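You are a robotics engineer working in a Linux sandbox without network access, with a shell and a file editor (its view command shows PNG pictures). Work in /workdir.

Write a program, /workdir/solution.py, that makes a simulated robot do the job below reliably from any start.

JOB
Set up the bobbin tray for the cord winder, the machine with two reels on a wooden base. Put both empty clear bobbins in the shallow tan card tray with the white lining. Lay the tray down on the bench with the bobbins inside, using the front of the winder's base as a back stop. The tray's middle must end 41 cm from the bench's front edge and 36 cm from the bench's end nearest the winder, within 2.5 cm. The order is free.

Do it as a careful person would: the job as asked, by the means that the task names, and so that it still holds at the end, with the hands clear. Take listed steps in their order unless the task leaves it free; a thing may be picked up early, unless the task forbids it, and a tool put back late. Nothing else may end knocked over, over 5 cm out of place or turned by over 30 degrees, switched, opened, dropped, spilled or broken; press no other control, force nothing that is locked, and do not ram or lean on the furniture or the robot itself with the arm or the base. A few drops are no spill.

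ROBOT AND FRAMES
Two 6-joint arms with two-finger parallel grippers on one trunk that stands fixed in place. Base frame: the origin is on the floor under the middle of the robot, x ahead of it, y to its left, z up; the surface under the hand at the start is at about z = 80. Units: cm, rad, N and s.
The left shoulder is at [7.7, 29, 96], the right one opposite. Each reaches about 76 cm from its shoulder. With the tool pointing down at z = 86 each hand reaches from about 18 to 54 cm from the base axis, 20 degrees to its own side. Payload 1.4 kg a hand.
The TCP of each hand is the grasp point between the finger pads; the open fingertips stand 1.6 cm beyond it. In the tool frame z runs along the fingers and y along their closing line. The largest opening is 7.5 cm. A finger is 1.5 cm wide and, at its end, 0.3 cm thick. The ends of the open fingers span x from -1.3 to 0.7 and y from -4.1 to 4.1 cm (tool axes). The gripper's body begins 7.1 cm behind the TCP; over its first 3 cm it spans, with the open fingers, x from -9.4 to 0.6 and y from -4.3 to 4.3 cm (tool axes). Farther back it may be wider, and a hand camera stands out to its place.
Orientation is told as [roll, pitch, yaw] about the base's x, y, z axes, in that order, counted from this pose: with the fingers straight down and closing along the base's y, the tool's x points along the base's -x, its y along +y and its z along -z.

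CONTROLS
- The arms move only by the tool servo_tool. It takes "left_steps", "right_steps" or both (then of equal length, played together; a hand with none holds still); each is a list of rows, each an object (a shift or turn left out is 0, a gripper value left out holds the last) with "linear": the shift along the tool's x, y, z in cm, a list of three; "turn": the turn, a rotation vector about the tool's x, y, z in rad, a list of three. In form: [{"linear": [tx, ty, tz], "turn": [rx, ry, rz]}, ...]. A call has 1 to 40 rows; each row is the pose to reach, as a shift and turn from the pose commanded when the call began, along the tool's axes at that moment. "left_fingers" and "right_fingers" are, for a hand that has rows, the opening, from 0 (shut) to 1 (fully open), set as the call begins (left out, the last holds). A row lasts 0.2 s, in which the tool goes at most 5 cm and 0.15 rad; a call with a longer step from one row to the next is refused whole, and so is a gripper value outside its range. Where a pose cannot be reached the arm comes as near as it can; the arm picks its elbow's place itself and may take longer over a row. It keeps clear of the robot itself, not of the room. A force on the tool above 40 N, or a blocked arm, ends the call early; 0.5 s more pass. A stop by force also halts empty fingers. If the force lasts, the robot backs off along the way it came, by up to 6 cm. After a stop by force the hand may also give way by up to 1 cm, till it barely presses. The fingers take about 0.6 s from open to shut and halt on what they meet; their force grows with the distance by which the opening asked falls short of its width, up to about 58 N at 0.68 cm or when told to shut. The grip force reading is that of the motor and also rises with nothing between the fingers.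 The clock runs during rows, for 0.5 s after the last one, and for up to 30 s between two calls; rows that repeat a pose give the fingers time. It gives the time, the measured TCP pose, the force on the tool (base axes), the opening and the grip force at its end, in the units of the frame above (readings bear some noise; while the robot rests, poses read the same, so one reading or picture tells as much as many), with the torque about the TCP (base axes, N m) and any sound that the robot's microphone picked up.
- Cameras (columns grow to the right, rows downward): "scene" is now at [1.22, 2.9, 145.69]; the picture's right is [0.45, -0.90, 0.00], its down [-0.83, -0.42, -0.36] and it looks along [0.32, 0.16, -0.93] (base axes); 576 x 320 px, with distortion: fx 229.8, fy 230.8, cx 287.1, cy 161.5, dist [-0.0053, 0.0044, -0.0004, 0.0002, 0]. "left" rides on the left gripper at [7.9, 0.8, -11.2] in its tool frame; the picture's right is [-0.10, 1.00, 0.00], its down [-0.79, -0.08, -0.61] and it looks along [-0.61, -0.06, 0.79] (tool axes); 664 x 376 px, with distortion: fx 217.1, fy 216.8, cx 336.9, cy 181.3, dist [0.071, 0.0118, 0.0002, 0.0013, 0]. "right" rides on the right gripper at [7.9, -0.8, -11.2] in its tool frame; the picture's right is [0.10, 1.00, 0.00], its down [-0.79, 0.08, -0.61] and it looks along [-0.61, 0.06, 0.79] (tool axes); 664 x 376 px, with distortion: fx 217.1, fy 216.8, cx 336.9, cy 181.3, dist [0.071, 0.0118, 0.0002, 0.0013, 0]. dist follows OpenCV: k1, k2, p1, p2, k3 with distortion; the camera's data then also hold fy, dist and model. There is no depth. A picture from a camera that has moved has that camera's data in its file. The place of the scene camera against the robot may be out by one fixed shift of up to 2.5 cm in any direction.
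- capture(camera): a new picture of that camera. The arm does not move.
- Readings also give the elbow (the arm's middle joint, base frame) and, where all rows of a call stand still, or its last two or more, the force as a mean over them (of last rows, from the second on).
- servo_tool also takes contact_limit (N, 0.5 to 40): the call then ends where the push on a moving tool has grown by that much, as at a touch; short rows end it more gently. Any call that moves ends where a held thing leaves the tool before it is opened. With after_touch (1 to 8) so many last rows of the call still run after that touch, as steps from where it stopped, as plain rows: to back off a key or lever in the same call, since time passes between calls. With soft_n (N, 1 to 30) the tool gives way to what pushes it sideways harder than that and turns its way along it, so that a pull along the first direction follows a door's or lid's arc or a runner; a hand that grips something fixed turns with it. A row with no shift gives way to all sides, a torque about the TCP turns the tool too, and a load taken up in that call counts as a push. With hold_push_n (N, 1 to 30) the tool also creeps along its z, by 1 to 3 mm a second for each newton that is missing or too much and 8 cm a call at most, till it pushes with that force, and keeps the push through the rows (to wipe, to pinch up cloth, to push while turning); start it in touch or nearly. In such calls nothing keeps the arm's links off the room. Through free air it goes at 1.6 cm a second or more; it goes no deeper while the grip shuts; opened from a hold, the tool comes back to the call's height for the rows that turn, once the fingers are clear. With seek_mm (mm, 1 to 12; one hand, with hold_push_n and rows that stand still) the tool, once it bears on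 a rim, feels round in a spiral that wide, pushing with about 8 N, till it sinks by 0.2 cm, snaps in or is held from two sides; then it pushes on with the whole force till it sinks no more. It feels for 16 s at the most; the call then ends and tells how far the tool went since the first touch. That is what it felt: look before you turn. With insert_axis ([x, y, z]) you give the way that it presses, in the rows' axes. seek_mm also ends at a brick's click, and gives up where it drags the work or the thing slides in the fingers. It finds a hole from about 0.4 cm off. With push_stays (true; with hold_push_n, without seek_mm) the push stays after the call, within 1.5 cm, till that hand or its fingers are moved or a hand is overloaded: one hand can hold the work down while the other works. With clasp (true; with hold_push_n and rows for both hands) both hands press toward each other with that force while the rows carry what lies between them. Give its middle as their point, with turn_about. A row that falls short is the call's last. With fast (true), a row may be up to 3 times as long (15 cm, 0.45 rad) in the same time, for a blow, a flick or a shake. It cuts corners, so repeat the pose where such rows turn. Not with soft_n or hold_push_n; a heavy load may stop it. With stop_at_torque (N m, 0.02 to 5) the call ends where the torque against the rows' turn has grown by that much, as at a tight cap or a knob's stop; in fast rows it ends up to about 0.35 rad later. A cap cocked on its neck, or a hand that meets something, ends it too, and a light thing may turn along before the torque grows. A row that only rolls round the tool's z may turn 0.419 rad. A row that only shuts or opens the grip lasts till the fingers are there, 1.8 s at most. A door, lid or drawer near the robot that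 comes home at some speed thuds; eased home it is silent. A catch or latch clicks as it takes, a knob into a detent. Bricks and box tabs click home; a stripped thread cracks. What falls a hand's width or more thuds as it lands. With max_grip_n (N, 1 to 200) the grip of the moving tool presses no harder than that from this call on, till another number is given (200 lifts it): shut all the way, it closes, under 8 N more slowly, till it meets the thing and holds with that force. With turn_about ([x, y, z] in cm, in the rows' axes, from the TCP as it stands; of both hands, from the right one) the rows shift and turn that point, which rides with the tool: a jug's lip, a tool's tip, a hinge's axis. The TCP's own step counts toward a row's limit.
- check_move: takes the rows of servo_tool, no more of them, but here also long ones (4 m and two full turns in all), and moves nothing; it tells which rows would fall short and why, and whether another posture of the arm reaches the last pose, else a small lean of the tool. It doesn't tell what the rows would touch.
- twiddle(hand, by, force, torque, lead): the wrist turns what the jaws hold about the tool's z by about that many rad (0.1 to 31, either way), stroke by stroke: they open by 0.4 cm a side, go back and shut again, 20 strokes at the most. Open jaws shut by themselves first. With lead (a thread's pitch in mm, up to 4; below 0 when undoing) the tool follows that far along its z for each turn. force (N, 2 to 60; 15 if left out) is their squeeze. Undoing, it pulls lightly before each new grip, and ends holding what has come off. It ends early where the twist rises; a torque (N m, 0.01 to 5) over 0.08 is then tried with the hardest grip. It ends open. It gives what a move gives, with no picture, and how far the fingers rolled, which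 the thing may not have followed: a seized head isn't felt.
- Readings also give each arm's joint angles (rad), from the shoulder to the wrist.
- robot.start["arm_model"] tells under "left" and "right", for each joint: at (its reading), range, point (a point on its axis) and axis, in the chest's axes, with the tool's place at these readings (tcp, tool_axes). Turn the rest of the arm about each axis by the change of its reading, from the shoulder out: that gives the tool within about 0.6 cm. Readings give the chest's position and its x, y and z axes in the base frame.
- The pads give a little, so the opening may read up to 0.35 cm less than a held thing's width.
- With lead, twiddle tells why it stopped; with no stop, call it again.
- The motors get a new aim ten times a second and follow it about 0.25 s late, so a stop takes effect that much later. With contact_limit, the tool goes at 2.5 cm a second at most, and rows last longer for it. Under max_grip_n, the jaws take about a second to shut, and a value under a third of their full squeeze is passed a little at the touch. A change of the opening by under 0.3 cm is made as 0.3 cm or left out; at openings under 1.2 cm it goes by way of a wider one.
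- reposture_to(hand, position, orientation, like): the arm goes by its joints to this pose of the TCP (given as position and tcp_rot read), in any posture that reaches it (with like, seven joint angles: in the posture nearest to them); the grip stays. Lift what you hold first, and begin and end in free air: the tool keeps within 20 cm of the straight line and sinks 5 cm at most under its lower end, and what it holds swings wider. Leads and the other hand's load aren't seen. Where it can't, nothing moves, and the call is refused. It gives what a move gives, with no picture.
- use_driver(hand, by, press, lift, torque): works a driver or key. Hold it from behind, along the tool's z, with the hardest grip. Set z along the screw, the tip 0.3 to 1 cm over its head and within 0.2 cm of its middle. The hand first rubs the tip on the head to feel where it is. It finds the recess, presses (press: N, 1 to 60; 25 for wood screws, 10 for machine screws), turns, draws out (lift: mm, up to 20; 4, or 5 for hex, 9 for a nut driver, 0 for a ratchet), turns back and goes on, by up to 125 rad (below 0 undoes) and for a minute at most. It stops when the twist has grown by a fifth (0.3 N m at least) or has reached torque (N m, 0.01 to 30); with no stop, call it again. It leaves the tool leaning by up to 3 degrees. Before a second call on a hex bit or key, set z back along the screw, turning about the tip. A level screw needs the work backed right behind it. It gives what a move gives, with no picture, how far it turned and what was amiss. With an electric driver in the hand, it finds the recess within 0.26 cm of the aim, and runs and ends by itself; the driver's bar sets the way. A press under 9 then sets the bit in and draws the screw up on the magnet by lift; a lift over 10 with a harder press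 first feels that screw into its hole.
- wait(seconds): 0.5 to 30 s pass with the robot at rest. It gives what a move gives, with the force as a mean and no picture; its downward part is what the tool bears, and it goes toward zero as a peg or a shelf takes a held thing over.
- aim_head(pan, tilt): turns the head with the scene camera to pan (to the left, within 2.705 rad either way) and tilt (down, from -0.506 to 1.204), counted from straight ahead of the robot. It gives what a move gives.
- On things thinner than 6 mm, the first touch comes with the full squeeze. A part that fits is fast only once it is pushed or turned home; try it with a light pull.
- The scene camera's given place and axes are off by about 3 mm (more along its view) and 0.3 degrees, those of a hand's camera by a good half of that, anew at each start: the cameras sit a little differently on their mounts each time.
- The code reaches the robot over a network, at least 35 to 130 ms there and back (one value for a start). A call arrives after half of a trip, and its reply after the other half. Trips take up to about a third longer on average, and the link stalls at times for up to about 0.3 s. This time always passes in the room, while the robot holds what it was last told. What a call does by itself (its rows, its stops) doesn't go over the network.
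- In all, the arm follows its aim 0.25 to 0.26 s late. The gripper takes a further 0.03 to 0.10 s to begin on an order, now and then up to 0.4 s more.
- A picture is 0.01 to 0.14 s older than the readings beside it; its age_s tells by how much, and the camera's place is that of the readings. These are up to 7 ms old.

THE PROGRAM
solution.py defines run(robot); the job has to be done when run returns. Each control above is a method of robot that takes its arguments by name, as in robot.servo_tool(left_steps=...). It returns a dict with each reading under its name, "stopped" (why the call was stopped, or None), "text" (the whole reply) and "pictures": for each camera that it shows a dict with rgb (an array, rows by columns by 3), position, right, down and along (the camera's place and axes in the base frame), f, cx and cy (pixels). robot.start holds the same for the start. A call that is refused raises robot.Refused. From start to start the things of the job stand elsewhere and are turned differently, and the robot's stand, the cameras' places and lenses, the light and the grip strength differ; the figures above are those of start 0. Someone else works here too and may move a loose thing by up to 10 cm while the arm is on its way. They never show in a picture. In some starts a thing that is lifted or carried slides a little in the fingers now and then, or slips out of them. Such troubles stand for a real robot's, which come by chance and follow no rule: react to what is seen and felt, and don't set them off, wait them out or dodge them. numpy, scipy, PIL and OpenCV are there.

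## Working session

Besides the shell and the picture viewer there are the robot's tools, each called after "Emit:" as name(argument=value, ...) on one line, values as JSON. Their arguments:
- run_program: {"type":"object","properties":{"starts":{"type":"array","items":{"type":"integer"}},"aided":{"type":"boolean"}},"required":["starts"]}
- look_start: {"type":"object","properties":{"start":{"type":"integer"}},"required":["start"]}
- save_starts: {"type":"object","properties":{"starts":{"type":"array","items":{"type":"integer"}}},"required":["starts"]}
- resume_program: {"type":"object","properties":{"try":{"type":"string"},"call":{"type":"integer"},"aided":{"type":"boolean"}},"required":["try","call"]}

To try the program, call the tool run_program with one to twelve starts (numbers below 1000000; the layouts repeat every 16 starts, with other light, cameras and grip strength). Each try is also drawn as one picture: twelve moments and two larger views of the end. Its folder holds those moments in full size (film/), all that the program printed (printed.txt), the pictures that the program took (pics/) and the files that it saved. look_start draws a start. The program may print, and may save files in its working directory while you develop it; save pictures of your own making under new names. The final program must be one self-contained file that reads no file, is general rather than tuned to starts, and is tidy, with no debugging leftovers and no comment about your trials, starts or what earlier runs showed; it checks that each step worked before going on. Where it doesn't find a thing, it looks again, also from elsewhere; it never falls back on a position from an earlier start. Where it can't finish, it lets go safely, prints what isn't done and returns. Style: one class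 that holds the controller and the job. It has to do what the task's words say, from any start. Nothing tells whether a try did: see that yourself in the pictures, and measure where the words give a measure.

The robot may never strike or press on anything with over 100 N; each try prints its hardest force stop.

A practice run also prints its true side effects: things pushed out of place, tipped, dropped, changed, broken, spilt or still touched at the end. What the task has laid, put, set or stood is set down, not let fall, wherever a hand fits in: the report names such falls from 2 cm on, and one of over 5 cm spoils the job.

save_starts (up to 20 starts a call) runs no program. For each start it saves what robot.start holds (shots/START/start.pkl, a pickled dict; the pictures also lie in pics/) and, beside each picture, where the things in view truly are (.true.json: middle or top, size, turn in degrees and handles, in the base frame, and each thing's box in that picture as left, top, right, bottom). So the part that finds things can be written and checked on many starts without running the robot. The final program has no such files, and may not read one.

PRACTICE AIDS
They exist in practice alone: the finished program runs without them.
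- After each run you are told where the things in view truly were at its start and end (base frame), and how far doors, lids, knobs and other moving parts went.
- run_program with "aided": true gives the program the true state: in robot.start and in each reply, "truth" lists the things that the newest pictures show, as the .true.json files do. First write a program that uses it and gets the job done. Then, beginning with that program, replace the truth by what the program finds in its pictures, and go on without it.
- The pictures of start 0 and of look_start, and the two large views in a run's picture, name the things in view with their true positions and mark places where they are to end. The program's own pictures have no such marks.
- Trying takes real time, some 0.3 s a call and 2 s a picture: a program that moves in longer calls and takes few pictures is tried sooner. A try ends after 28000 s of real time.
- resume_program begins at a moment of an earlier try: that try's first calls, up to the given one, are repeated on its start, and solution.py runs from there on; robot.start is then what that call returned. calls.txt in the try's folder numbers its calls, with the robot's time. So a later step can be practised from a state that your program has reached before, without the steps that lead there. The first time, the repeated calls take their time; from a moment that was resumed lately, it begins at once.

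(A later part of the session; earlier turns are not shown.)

```bash
cd /workdir; ls dev runs; wc -l dev/*.py; cat dev/build.sh; cat dev/see.py
```

```text
dev:
base.py
build.sh
hook.py
inside.pkl
job.py
job_v1.py
kin.py
mkdata.py
sc_carry.py
sc_chk.py
sc_drop.py
sc_shape.py
see.py
see0.py
see_v1.py
show.py
summ.py
t1.py
t10.py
t11.py
t2.py
t3.py
t4.py
t5.py
t6.py
t7.py
t8.py
t9.py
tl.py
util.py

runs:
002_start0
003_start0
004_start1
004_start2
004_start5
004_start6
004_start8
004_start9
005_start2
006_start0
006_start1
006_start3
006_start4
006_start6
006_start7
007_start0
008_start0
008_start1
008_start5
008_start8
009_start0
010_start0
011_start10
011_start11
011_start12
011_start9
012_start11
013_start10
013_start11
013_start13
    67 dev/base.py
    49 dev/hook.py
   479 dev/job.py
   439 dev/job_v1.py
    32 dev/kin.py
    25 dev/mkdata.py
    14 dev/sc_carry.py
    20 dev/sc_chk.py
    15 dev/sc_drop.py
    15 dev/sc_shape.py
   585 dev/see.py
    78 dev/see0.py
   555 dev/see_v1.py
    13 dev/show.py
     7 dev/summ.py
    18 dev/t1.py
     7 dev/t10.py
    41 dev/t11.py
    16 dev/t2.py
    16 dev/t3.py
    30 dev/t4.py
    23 dev/t5.py
    17 dev/t6.py
    13 dev/t7.py
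    26 dev/t8.py
    17 dev/t9.py
    16 dev/tl.py
    43 dev/util.py
  2676 total
cd /workdir/dev; cat see.py job.py "$@" > ../solution.py; python -m py_compile ../solution.py; rm -rf ../__pycache__; python -m pyflakes ../solution.py 2>/dev/null
"""Puts both empty bobbins into the card tray and lays the tray against the winder's base.

Things are found by fitting their rendered shapes to the blue-yellow tint of a picture, which
shading does not change. All places are kept in the scene camera's frame; a look at the tray tells
each hand how its readings differ from that frame. Units: cm, N, and degrees unless said otherwise.
"""
from itertools import product
from types import SimpleNamespace

import cv2
import numpy as np
from scipy.ndimage import map_coordinates, maximum_filter
from scipy.spatial.transform import Rotation
from scipy.special import expit

# The job and its things.
BENCH_Z = 80.0
FROM_FRONT, FROM_END, TOLERANCE = 41.0, 36.0, 2.5
TRAY_HALF, TRAY_HEIGHT, CARD = np.array([5.25, 8.65]), 3.75, 0.25
BOBBIN_LENGTH, FLANGE_RADIUS, FLANGE_THICKNESS, CORE_RADIUS = 4.4, 1.45, 0.5, 0.75
# The crank handles need so much room before the winder's base, except this near to its middle.
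CRANK_ROOM, BETWEEN_CRANKS = 4.0, 8.0

# Blue tint of each surface over that of the bench, and how far a pixel may differ from it.
LINING_TINT, INNER_WALL_TINT, OUTER_WALL_TINT = 0.22, -0.17, -0.13
FLANGE_TINT, CORE_SHARE, TINT_NOISE = 0.22, 0.35, 0.04
TINT_ON_LINING, SHADE_ON_LINING = 0.035, 0.5  # how much bluer or darker a bobbin makes the lining

# How well a bobbin's shape must match a picture.
SURE_MATCH, LIKELY_MATCH = 0.87, 0.8

# The robot. A finger's corners are in tool axes, with y counted from its pad.
SIDE = {"left": 1, "right": -1}
POINTING_DOWN = np.diag([-1.0, 1.0, -1.0])
FULL_GAP, ELBOW = 7.5, 3
FINGER = np.array([[x, y, z] for z, xs, thickness in ((1.7, (-1.0, 1.0), 0.4),
                                                       (-6.6, (-6.5, 1.0), 2.8))
                   for x in xs for y in (0.0, thickness)])
BODY = np.array([*product((-9.4, -4.0, 1.0), (-4.6, 0.0, 4.6), (-7.0, -12.0)),
                 *product((-14.0,), (-3.5, 3.5), (-14.5,))])
HAND_CAMERA = np.array(list(product((5.5, 10.0), (-2.8, 2.8), (-9.0, -13.0))))
GRIPPER_TOP_ROW = 250
SHOULDER, PARKED = np.array([7.7, 29.0]), np.array([27.0, 38.0, 102.0])
TRAVEL_Z, TALLEST, EASY_X = 97.0, 14.0, 42.0

# Where to look from: the head's pan and tilt (rad), then a left hand's x, y and yaw.
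HEAD_AIMS = ((0.0, 1.0), (0.45, 1.0), (-0.45, 1.0))
HAND_AIMS = ((32, 20, 0), (46, 20, 0), (50, 8, -60), (32, 0, -20), (48, -4, -40))

BOBBIN_TOUCH_N, BOBBIN_GRIP_N, TRAY_GRIP_N, TRAY_OPENING = 6, 15, 30, 2.6
ROUNDS = 14

UP = np.array([0.0, 0.0, 1.0])
CELL = 0.4
PLAN_X, PLAN_Y = np.arange(8.0, 95.0, CELL), np.arange(-65.0, 65.0, CELL)
PLAN = np.dstack(np.meshgrid(PLAN_X, PLAN_Y, indexing="ij"))


# ---------------------------------------------------------------------------------- geometry

def frame(place=(0, 0, 0), axes=np.eye(3)):
    matrix = np.eye(4)
    matrix[:3, :3], matrix[:3, 3] = axes, place
    return matrix


def turn(axes, *angles):
    return Rotation.from_euler(axes, np.squeeze(angles), degrees=True).as_matrix()


def pointing(pitch, yaw):
    """Tool axes with the fingers raised forward from straight down, then turned to the left."""
    return turn("yz", -pitch, yaw) @ POINTING_DOWN


def place_of(pose):
    return pose[:3, 3]


def yaw_of(pose):
    return np.degrees(np.arctan2(-pose[0, 1], pose[1, 1]))


def pitch_of(pose):
    return np.degrees(np.arccos(np.clip(-pose[2, 2], -1, 1)))


def difference(a, b):
    """The distance and the angle between two poses."""
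    return (np.linalg.norm(place_of(a) - place_of(b)),
            np.degrees(Rotation.from_matrix(a[:3, :3] @ b[:3, :3].T).magnitude()))


def offset_by(pose, offset):
    """A pose shifted by the offset, and turned by it about its own origin."""
    return frame(place_of(pose) + place_of(offset), offset[:3, :3] @ pose[:3, :3])


def at_height(pose, z):
    return shifted(pose, (z - pose[2, 3]) * UP)


def backed_off(pose, z):
    """A tool pose drawn back along the fingers to the height z."""
    return pose @ frame([0, 0, (z - pose[2, 3]) / pose[2, 2]])


def shifted(pose, by):
    return frame(by) @ pose


def carry_over(pose, points):
    return np.asarray(points) @ pose[:3, :3].T + pose[:3, 3]


def wrapped(angle, period=360):
    return (angle + period / 2) % period - period / 2


def rectangle(half, z):
    return np.c_[np.array([[-1, -1], [1, -1], [1, 1], [-1, 1]]) * half, np.full(4, z)]


def rings(radius, apart):
    """Points on two circles round the z axis."""
    return np.array([[radius * np.cos(a), radius * np.sin(a), z] for z in (-apart / 2, apart / 2)
                     for a in np.linspace(0, 2 * np.pi, 12, endpoint=False)])


def finger_corners(gap, side):
    return (FINGER + [0, gap / 2, 0]) * [1, side, 1]


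# ---------------------------------------------------------------------------------- pictures

def make_view(picture, correction, tool=None, gap=0.0):
    """A picture with each pixel's ray, its tints over the bench's, and the gripper masked out."""
    u, _, vt = np.linalg.svd(np.array([picture[key] for key in ("right", "down", "along")]).T)
    view = SimpleNamespace(
        camera=correction @ frame(picture["position"], u @ vt), focal=picture["f"],
        dist=np.array(picture["dist"], float),
        lens=np.array([[picture["f"], 0, picture["cx"]], [0, picture["fy"], picture["cy"]],
                       [0, 0, 1]]))
    height, width = picture["rgb"].shape[:2]
    pixels = np.dstack(np.meshgrid(np.arange(width), np.arange(height))).astype(np.float32)
    flat = cv2.undistortPointsIter(pixels.reshape(-1, 1, 2), view.lens, view.dist, None, None,
                                   (cv2.TERM_CRITERIA_COUNT, 15, 0)).reshape(height, width, 2)
    rays = np.dstack([flat, np.ones((height, width))]) @ view.camera[:3, :3].T
    view.rays = rays / np.linalg.norm(rays, axis=2, keepdims=True)

    clear = np.ones((height, width), np.uint8)
    if tool is not None:
        clear[GRIPPER_TOP_ROW:] = 0
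        for side in (1, -1):
            outline = project(view, carry_over(tool, finger_corners(gap, side)))
            cv2.fillConvexPoly(clear, cv2.convexHull(outline.astype(np.int32)), 0)
    view.clear = cv2.erode(clear, np.ones((7, 7), np.uint8)) > 0

    logs = np.log(picture["rgb"].astype(np.float32) + 4)
    ground = ground_of(view, BENCH_Z)
    ahead = view.clear & (np.abs(ground[..., :2] - [48, -5]) < [20, 35]).all(axis=2)
    sample = ahead if ahead.sum() > 500 else view.clear
    view.blue = over_commonest(logs[..., 2] - logs[..., :2].mean(axis=2), sample)
    view.red = over_commonest(logs[..., 0] - logs[..., 1], sample)
    view.light = logs.mean(axis=2) - np.median(logs.mean(axis=2)[sample])
    blue, red, light = (cv2.GaussianBlur(a, (0, 0), 1.2) for a in (view.blue, view.red, view.light))
    view.bare = view.clear & (np.abs(blue) < 0.07) & (np.abs(red) < 0.07) & (light > -1.0)
    view.wood = view.clear & (red - 0.3 * blue > 0.2) & (blue < -0.15)
    foreign = view.wood | (np.abs(red + 0.3 * blue) > 0.1) | (np.abs(blue) > 0.45) | (light < -1.2)
    view.usable = view.clear & (cv2.dilate(foreign.astype(np.uint8), np.ones((3, 3), np.uint8)) == 0)
    return view


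def over_commonest(image, where):
    values = cv2.blur(image, (5, 5))[where]
    counts, edges = np.histogram(values, np.arange(-1.5, 1.5, 0.02))
    peak = edges[np.convolve(counts, np.ones(3), "same").argmax()] + 0.01
    return image - np.float32(np.median(values[np.abs(values - peak) < 0.05]))


def project(view, points):
    """Pixels of points; those far to the side of the camera or behind it fall outside."""
    local = carry_over(np.linalg.inv(view.camera), points)
    depth = np.maximum(local[..., 2], 0.4 * np.linalg.norm(local[..., :2], axis=-1) + 1e-6)
    x, y = local[..., 0] / depth, local[..., 1] / depth
    k1, k2, p1, p2, k3 = view.dist
    r2 = x * x + y * y
    gain = 1 + r2 * (k1 + r2 * (k2 + r2 * k3))
    bent = np.stack([x * gain + 2 * p1 * x * y + p2 * (r2 + 2 * x * x),
                     y * gain + 2 * p2 * x * y + p1 * (r2 + 2 * y * y)], axis=-1)
    return bent * np.diag(view.lens)[:2] + view.lens[:2, 2]


def ground_of(view, z):
    """Where each pixel's ray meets the level z."""
    origin = place_of(view.camera)
    return origin + view.rays * ((z - origin[2]) / np.minimum(view.rays[..., 2:], -1e-3))


def read_at(view, image, points, outside=0.0):
    pixels = project(view, points)
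    return map_coordinates(image.astype(np.float32), [pixels[..., 1], pixels[..., 0]], order=1,
                           cval=outside)


def from_above(view, image, z):
    """The image as it would lie on the level z, on the grid PLAN."""
    return read_at(view, image, np.dstack([PLAN, np.full(PLAN.shape[:2], z)]))


def blur_within(image, mask, sigma):
    weight = mask.astype(np.float32)
    return (cv2.GaussianBlur(image.astype(np.float32) * weight, (0, 0), sigma)
            / np.maximum(cv2.GaussianBlur(weight, (0, 0), sigma), 1e-3))


def disc(radius):
    return cv2.getStructuringElement(cv2.MORPH_ELLIPSE, (2 * round(radius) + 1,) * 2)


def peaks_of(image, above, apart):
    """Row and column of each local maximum over a level, the highest first."""
    found = np.argwhere((image == maximum_filter(image, apart)) & (image > above))
    return found[np.argsort(-image[tuple(found.T)])]


def fit(model, seen, values, prior, spread, step, rounds):
    """Robust Gauss-Newton fit of model(values) to the seen tints, held to a prior by spread."""
    for _ in range(rounds):
        drawn = model(values)
        error = seen - drawn
        slopes = np.array([(model(values + d) - drawn) / d.sum() for d in np.diag(step)])
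        weighted = slopes / (TINT_NOISE ** 2 + error ** 2) * min(1.0, 150 / len(seen))
        change = np.linalg.solve(weighted @ slopes.T + np.diag(spread ** -2.0),
                                 weighted @ error + (prior - values) / spread ** 2)
        values = values + change
        if (np.abs(change) < 0.3 * step).all():
            break
    return values


# ---------------------------------------------------------------------------------- the tray

def tray_depths(view, tray, rays):
    """How many pixels each ray lies inside the tray's outline, its mouth and its seen lining."""
    def depth_in_hull(corners, pairs):
        sights = carry_over(tray, corners) - place_of(view.camera)
        normals = np.cross(sights[pairs[0]], sights[pairs[1]])
        normals /= np.linalg.norm(normals, axis=1, keepdims=True) + 1e-12
        normals *= np.sign(normals @ sights.mean(axis=0))[:, None]
        bounding = normals[(normals @ sights.T).min(axis=1) > -1e-6]
        return view.focal * np.minimum.reduce([rays @ n for n in bounding] or [rays[..., 0] - 9])

    box = np.vstack([rectangle(TRAY_HALF, 0), rectangle(TRAY_HALF, TRAY_HEIGHT)])
    mouth = depth_in_hull(rectangle(TRAY_HALF - CARD, TRAY_HEIGHT), np.triu_indices(4, 1))
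    floor = depth_in_hull(rectangle(TRAY_HALF - CARD, CARD), np.triu_indices(4, 1))
    return depth_in_hull(box, np.triu_indices(8, 1)), mouth, np.minimum(mouth, floor)


def tray_tint(view, tray, rays, blur, tints):
    outline, mouth, lining = (expit(d / (0.6 * blur)) for d in tray_depths(view, tray, rays))
    return tints @ np.array([lining, mouth - lining, outline - mouth]).reshape(3, -1)


def fit_tray(view, guess, rise, tilt):
    """The tray near a guess, free to rise and to tilt by about so much; None if out of sight."""
    def pose(values):
        return frame(place_of(guess) + values[:3], turn("xyz", *values[3:6]) @ guess[:3, :3])

    values = prior = np.r_[np.zeros(6), LINING_TINT, INNER_WALL_TINT, OUTER_WALL_TINT]
    spread = np.array([5, 5, rise, tilt, tilt, 20, 0.03, 0.03, 0.03])
    step = np.array([0.03, 0.03, 0.03, 0.15, 0.15, 0.15, 0.01, 0.01, 0.01])
    scale = view.focal / np.linalg.norm(place_of(guess) - place_of(view.camera))
    for blur in np.maximum(np.array([0.9, 0.5, 0.25, 0.1]) * scale, 0.7):
        depths = np.array(tray_depths(view, pose(values), view.rays))
        band = np.flatnonzero(view.usable & (np.abs(depths).min(axis=0) < 2.5 * blur + 1.5)
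                              & (depths[0] > -2.5 * blur - 1.5))
        if len(band) < 150:
            return None
        band = band[::1 + len(band) // 2500]
        rays = view.rays.reshape(-1, 3)[band]
        seen = blur_within(view.blue, view.usable, blur).ravel()[band]

        def model(v):
            return tray_tint(view, pose(v), rays, np.hypot(blur, 0.9), v[6:])
        values = fit(model, seen, values, prior, spread, step, 10)
    match = 1 - np.abs(seen - model(values)).sum() / np.abs(seen - np.median(seen)).sum()
    return SimpleNamespace(pose=pose(values), tints=values[6:], match=match)


def tray_guesses(view):
    """A pose for each white patch of about the lining's size with card around it."""
    middle = BENCH_Z + TRAY_HEIGHT / 2
    tint = from_above(view, blur_within(view.blue, view.usable, 0.8) * view.usable, middle)
    count, labels = cv2.connectedComponents((tint > LINING_TINT / 2).astype(np.uint8))
    for label in range(1, count):
        patch = labels == label
        if not 25 < patch.sum() * CELL ** 2 < 200:
            continue
        around = (cv2.dilate(patch.astype(np.uint8), np.ones((9, 9), np.uint8)) > 0) & ~patch
        if (tint[around] < OUTER_WALL_TINT / 2).mean() > 0.12:
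            centre, sides, angle = cv2.minAreaRect(PLAN[patch].astype(np.float32))
            yaw = wrapped(angle + (90 if sides[0] > sides[1] else 0), 180)
            yield frame([*centre, BENCH_Z], turn("z", yaw))


def find_tray(view, rise, tilt, expected=None):
    best = None if expected is None else fit_tray(view, expected, rise, tilt)
    if best is None or best.match < 0.7:
        fits = [best] + [fit_tray(view, guess, rise, tilt) for guess in tray_guesses(view)]
        best = max(filter(None, fits), key=lambda found: found.match, default=None)
    return best if best is not None and best.match > 0.55 else None


# ---------------------------------------------------------------------------------- the bobbins

def height_of_middle(lying):
    return FLANGE_RADIUS if lying else BOBBIN_LENGTH / 2


def bobbin_pose(place, yaw, lying):
    """The bobbin's own frame, with z along its axis; a lying one's axis is y turned by yaw."""
    return frame(place, turn("xz", 90 * lying, yaw))


def width_of(bobbin):
    """A bobbin's width between the fingers: across a flange, or end to end if it lies."""
    return BOBBIN_LENGTH if bobbin.lying else 2 * FLANGE_RADIUS


def draw_bobbin(view, pose, corner, shape, blur):
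    """How much of each pixel of a window the bobbin covers; the clear core counts for less."""
    fine = int(np.clip(160 // max(shape), 2, 6))
    angles = np.linspace(0, 2 * np.pi, 20, endpoint=False)
    ends = np.array([1, 1, -1, -1]) * BOBBIN_LENGTH / 2 - np.array([0, 1, -1, 0]) * FLANGE_THICKNESS
    circles = np.array([[np.c_[r * np.cos(angles), r * np.sin(angles), np.full(20, z)]
                         for z in ends] for r in (FLANGE_RADIUS, CORE_RADIUS)])
    rims, bores = ((project(view, carry_over(pose, circles)) - corner + 0.5) * fine - 0.5) * 16

    def filled(points):
        image = np.zeros(np.array(shape) * fine, np.uint8)
        hull = cv2.convexHull(points.reshape(-1, 2).round().astype(np.int32))
        return cv2.fillConvexPoly(image, hull, 255, cv2.LINE_8, 4)

    cover = filled(bores) & int(255 * CORE_SHARE)
    for a, b in ((0, 1), (2, 3)):
        cover |= filled(rims[[a, b]]) & ~(filled(bores[a]) & filled(bores[b]))
    cover = cv2.resize(cover.astype(np.float32) / 255, shape[::-1], interpolation=cv2.INTER_AREA)
    return cv2.GaussianBlur(cover, (0, 0), blur)


def fit_bobbin(view, backdrop, unhidden, place, yaw, lying, rise):
    """A standing or lying bobbin near a place, and how much of the tint there it explains."""
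    height = height_of_middle(lying)
    values = prior = np.array([place[0], place[1], BENCH_Z + height, yaw, FLANGE_TINT, 0.0])
    scale = view.focal / np.linalg.norm(values[:3] - place_of(view.camera))
    around = project(view, values[:3] + np.vstack([rectangle(4, -height), rectangle(4, height)]))
    corner = np.maximum(around.min(axis=0), 0).astype(int)
    window = np.s_[corner[1]:max(0, int(around[:, 1].max())),
                   corner[0]:max(0, int(around[:, 0].max()))]
    unhidden, behind = unhidden[window], backdrop[window]
    usable = view.usable[window] & unhidden
    if usable.sum() < 60:
        return None

    def cover(v, blur):
        return draw_bobbin(view, bobbin_pose(v[:3], v[3], lying), corner, usable.shape, blur)

    spread = np.array([3, 3, rise, 60 if lying else 0.01, 0.05, 0.03])
    step = np.array([0.4 / scale, 0.4 / scale, 0.4 / scale, 3, 0.01, 0.01])
    for blur in np.maximum(np.array([0.6, 0.25, 0.05]) * scale, 0.5):
        near = usable & (cover(values, max(blur + 0.2 * scale, 0.6 * scale)) > 0.02)
        if near.sum() < 40:
            return None
        seen = blur_within(view.blue[window] - behind, usable, blur)[near]

        def model(v):
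            return v[5] + cover(v, np.hypot(blur, 0.8))[near] * (v[4] - 0.5 * behind[near])
        values = fit(model, seen, values, prior, spread, step, 8)
    covered = cover(values, 0.6)
    if (covered[usable].sum() < max(0.4 * covered.sum(), 0.9 * covered[unhidden].sum(), 5)
            or not read_at(view, np.ones_like(backdrop), values[None, :3])[0]
            or not 0.12 < values[4] < 0.36 or abs(values[5]) > 0.08):
        return None
    match = 1 - ((seen - model(values)) ** 2).mean() / seen.var()
    return SimpleNamespace(place=values[:3], yaw=values[3], lying=lying, match=match)


def tray_backdrop(view, tray):
    return tray_tint(view, tray.pose, view.rays, 1.0, tray.tints).reshape(view.blue.shape)


def beyond_walls(tray, points):
    """How far points lie outside the tray's near, right, far and left wall."""
    local = carry_over(np.linalg.inv(tray), points)[..., :2]
    return np.concatenate([-local - TRAY_HALF, local - TRAY_HALF], axis=-1)


def find_bobbins(view, tray, rise, near=np.array([30.0, 0.0]), within=55.0):
    """The bobbins on the bench round a place, the likeliest first."""
    backdrop = tray_backdrop(view, tray)
    beside_tray = view.clear & (tray_depths(view, tray.pose, view.rays)[0] < -1.0)
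    camera_sides = beyond_walls(tray.pose, place_of(view.camera)) > 0
    extra = np.maximum(view.blue - backdrop, 0) * view.usable * (backdrop < LINING_TINT / 2)
    layers = sum(from_above(view, extra, BENCH_Z + z) for z in (0.3, 2.0, 4.0)) / 3
    shown, bench, pale = (from_above(view, mask, BENCH_Z + 2) for mask in (
        beside_tray, beside_tray & view.bare, beside_tray & view.usable & ~view.bare))
    places = [PLAN[tuple(cell)]
              for cell in peaks_of(cv2.GaussianBlur(layers, (0, 0), 1.1 / CELL), 0.04, 7)]
    places = [place for place in places if np.linalg.norm(place - near[:2]) < within]
    found = []
    for place in [near[:2]] + places:
        around = within_of(place, 5.5) & ~within_of(place, 4.0)
        if pale[around].mean() > 0.4 or bench[around].sum() < 0.3 * shown[around].sum() + 10:
            continue
        sides = beyond_walls(tray.pose, [*place, BENCH_Z]) > 0
        unhidden = view.clear if (sides & camera_sides).any() else beside_tray
        fits = [fit_bobbin(view, backdrop, unhidden, place, 0, False, rise)]
        if fits[0] is None or fits[0].match < 0.88:
            fits += [fit_bobbin(view, backdrop, unhidden, place, yaw, True, rise)
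                     for yaw in (0, 45, 90, 135)]
        found += sorted(filter(None, fits), key=lambda bobbin: -bobbin.match)[:1]
    bobbins = []
    for bobbin in sorted(found, key=lambda bobbin: -bobbin.match):
        if (bobbin.match > 0.6 and beyond_walls(tray.pose, bobbin.place).max() > 0.3
                and all(np.linalg.norm(bobbin.place - b.place) > 2.5 for b in bobbins)):
            bobbins.append(bobbin)
    return bobbins


def find_bobbins_inside(view, tray):
    """The bobbins in the tray, as poses in the tray's own frame."""
    outline, mouth, lining = tray_depths(view, tray.pose, view.rays)
    scale = view.focal / np.linalg.norm(place_of(tray.pose) - place_of(view.camera))
    known = view.usable & (np.abs([outline, mouth, lining]).min(axis=0) > 1 + 0.15 * scale)
    on_lining = known & (lining > 0)
    if not on_lining.any():
        return []

    def spots(image):
        image = np.where(on_lining, blur_within(image, on_lining, 0.15 * scale), 9)
        image = cv2.morphologyEx(image, cv2.MORPH_TOPHAT, disc(2.1 * scale))
        return image - np.median(image[on_lining])

    faint = spots(view.blue) / TINT_ON_LINING + spots(-view.light) / SHADE_ON_LINING
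    strong = blur_within(view.blue - tray_backdrop(view, tray), known & ~on_lining, 0.15 * scale)
    evidence = np.clip(np.where(on_lining, faint, strong / FLANGE_TINT), -0.5, 1)

    flanges = rings((FLANGE_RADIUS + CORE_RADIUS) / 2, BOBBIN_LENGTH - FLANGE_THICKNESS)
    poses = []
    for lying, yaw in [(False, 0)] + [(True, yaw) for yaw in range(0, 180, 30)]:
        pose = bobbin_pose([0, 0, CARD + height_of_middle(lying)], yaw, lying)
        room = TRAY_HALF - CARD - carry_over(pose, flanges)[:, :2].max(axis=0)
        poses += [shifted(pose, [x, y, 0]) for x in np.linspace(-room[0], room[0], 25)
                  for y in np.linspace(-room[1], room[1], 45)]
    poses = np.array(poses)
    shape = np.vstack([flanges, np.outer(np.linspace(-1.4, 1.4, 5), UP)])
    points = carry_over(tray.pose, shape @ poses[:, :3, :3].transpose(0, 2, 1)
                        + poses[:, None, :3, 3])
    weight = np.where(points[..., 2] > place_of(tray.pose)[2] + TRAY_HEIGHT,
                      read_at(view, known, points), read_at(view, known & (mouth > 0), points))
    found, free = [], np.ones(len(poses), bool)
    while len(found) < 2:
        score = free * (weight * read_at(view, evidence, points)).sum(axis=1) / (weight.sum(axis=1) + 4)
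        best = (score * (1 + 0.2 * poses[:, 2, 2])).argmax()
        if score[best] < 0.45:
            break
        found.append(poses[best])
        free &= np.linalg.norm(poses[:, :2, 3] - poses[best, :2, 3], axis=1) > 1.8 * FLANGE_RADIUS
        hull = cv2.convexHull(project(view, points[best]).astype(np.int32))
        cv2.fillConvexPoly(evidence, hull, 0)
        cv2.polylines(evidence, [hull], True, 0, int(scale))
    return found


# ---------------------------------------------------------------------------------- the bench

def find_edge(view, start, heading, length):
    """Where the bare bench first ends in a line of some length, going from start toward a heading.

    Gives the line's outward normal and its distance from the origin along that, or None.
    """
    out, along = np.arange(2.0, 70.0, 0.2), np.arange(-60.0, 60.0, 0.5)
    light = cv2.GaussianBlur(np.exp(view.light), (0, 0), 0.7)
    angles, support = heading + np.arange(-10, 10.1, 0.5), []
    for angle in angles:
        normal, tangent, _ = turn("z", angle).T
        points = start + out[:, None, None] * normal + along[:, None] * tangent
        level, bare = read_at(view, light, points, np.nan), read_at(view, view.bare, points)
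        drop = np.nan_to_num((level[6:-4] - level[10:]) / level[:-10])
        support.append(np.pad((np.tanh(drop / 0.25) * bare[:-10]).sum(axis=1) * 0.5, (8, 2)))
    lengths, best_angles = np.max(support, axis=0), angles[np.argmax(support, axis=0)]
    edges = peaks_of(lengths, max(length, lengths.max() / 3), 21)
    if not len(edges):
        return None
    normal = turn("z", best_angles[edges.min()])[:, 0]
    return normal, normal @ start + out[edges.min()]


def find_winder(view, tray):
    """The middle of the front of the nearest wide wooden thing behind the tray, or None."""
    wood = (from_above(view, view.wood, BENCH_Z) > 0.5) & (PLAN[..., 0] > place_of(tray)[0])
    wood = cv2.morphologyEx(wood.astype(np.uint8), cv2.MORPH_OPEN, disc(2))
    _, labels, boxes, _ = cv2.connectedComponentsWithStats(wood)
    wide = [label for label in range(1, len(boxes)) if boxes[label, cv2.CC_STAT_WIDTH] * CELL > 20]
    if not wide:
        return None
    x, y = PLAN[labels == min(wide, key=lambda label: boxes[label, cv2.CC_STAT_TOP])].T
    front = y[x < x.min() + 4]
    return np.array([x.min(), (front.min() + front.max()) / 2, BENCH_Z])


def find_goal(view, tray):
    """The tray's pose at the asked place and against the base, and the winder's place."""
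    winder = find_winder(view, tray)
    if winder is None:
        return None
    front = find_edge(view, place_of(tray), 180, 30)
    foot = find_edge(view, winder - [7, 0, 0], 0, 12)
    ends = list(filter(None, (find_edge(view, place_of(tray), side, 30) for side in (90, -90))))
    if front is None or foot is None or not ends:
        return None
    end = min(ends, key=lambda edge: edge[1] - edge[0] @ winder)
    middle = np.linalg.solve([front[0], end[0], UP],
                             [front[1] - FROM_FRONT, end[1] - FROM_END, BENCH_Z])
    to_stop = foot[1] - foot[0] @ middle - TRAY_HALF[0]
    if abs(to_stop) > 2 * TOLERANCE:
        return None
    goal = frame(middle, turn("z", np.degrees(np.arctan2(-front[0][1], -front[0][0]))))
    return goal, goal @ frame([np.clip(to_stop, 0.5 - TOLERANCE, TOLERANCE - 0.5), 0, 0]), winder


def clutter_heights(view):
    """For each cell of PLAN, the highest that a thing standing there could be, by this view."""
    taken = cv2.morphologyEx((~view.bare).astype(np.uint8), cv2.MORPH_CLOSE, np.ones((5, 5), np.uint8))
    levels = np.arange(0.0, TALLEST, 1.0)
    maybe = [read_at(view, taken, np.dstack([PLAN, np.full(PLAN.shape[:2], BENCH_Z + z)]), 1.0) > 0.5
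             for z in levels]
    return cv2.dilate(np.logical_and.accumulate(maybe).sum(axis=0).astype(np.float32), disc(1))


def height_at(heights, points):
    cells = (points[..., :2] - PLAN[0, 0]) / CELL
    return map_coordinates(heights, [cells[..., 0], cells[..., 1]], order=1)


def within_of(place, radius):
    return np.linalg.norm(PLAN - place[:2], axis=2) < radius


# ---------------------------------------------------------------------------------- the arms

def gripper_points(gap):
    tips, roots = np.split(finger_corners(gap, 1), 2)
    finger = np.linspace(tips, roots, 7).reshape(-1, 3)
    return np.vstack([finger, finger * [1, -1, 1], BODY, HAND_CAMERA])


def crowding(heights, pose, points):
    """How deep the tool's points would lie in what may stand on the bench."""
    points = carry_over(pose, points)
    return 0.2 * np.maximum(height_at(heights, points) - (points[:, 2] - BENCH_Z), 0).sum()


def solve_arm(model, pose):
    """Joint angles that bring the tool to a pose given in the chest's axes, or None."""
    rest, points, axes = (np.array(model[key], float) for key in ("at", "point", "axis"))
    low, high = np.array(model["range"], float).T
    angles = rest.copy()
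    for _ in range(30):
        chain, lines = np.eye(4), []
        for point, axis, change in zip(points, axes, angles - rest):
            lines.append((carry_over(chain, point), chain[:3, :3] @ axis))
            rotation = cv2.Rodrigues(axis * change)[0]
            chain = chain @ frame(point - rotation @ point, rotation)
        tool = chain @ frame(model["tcp"], np.array(model["tool_axes"]).T)
        error = np.r_[place_of(pose) - place_of(tool),
                      20 * cv2.Rodrigues(pose[:3, :3] @ tool[:3, :3].T)[0].ravel()]
        if np.linalg.norm(error) < 0.1:
            return angles
        pivots, directions = np.array(lines).transpose(1, 0, 2)
        slopes = np.hstack([np.cross(directions, place_of(tool) - pivots), 20 * directions])
        change = np.linalg.solve(slopes @ slopes.T + np.eye(len(rest)), slopes @ error)
        angles = np.clip(angles + change * min(1, 0.5 / np.abs(change).max()), low, high)
    return None
```

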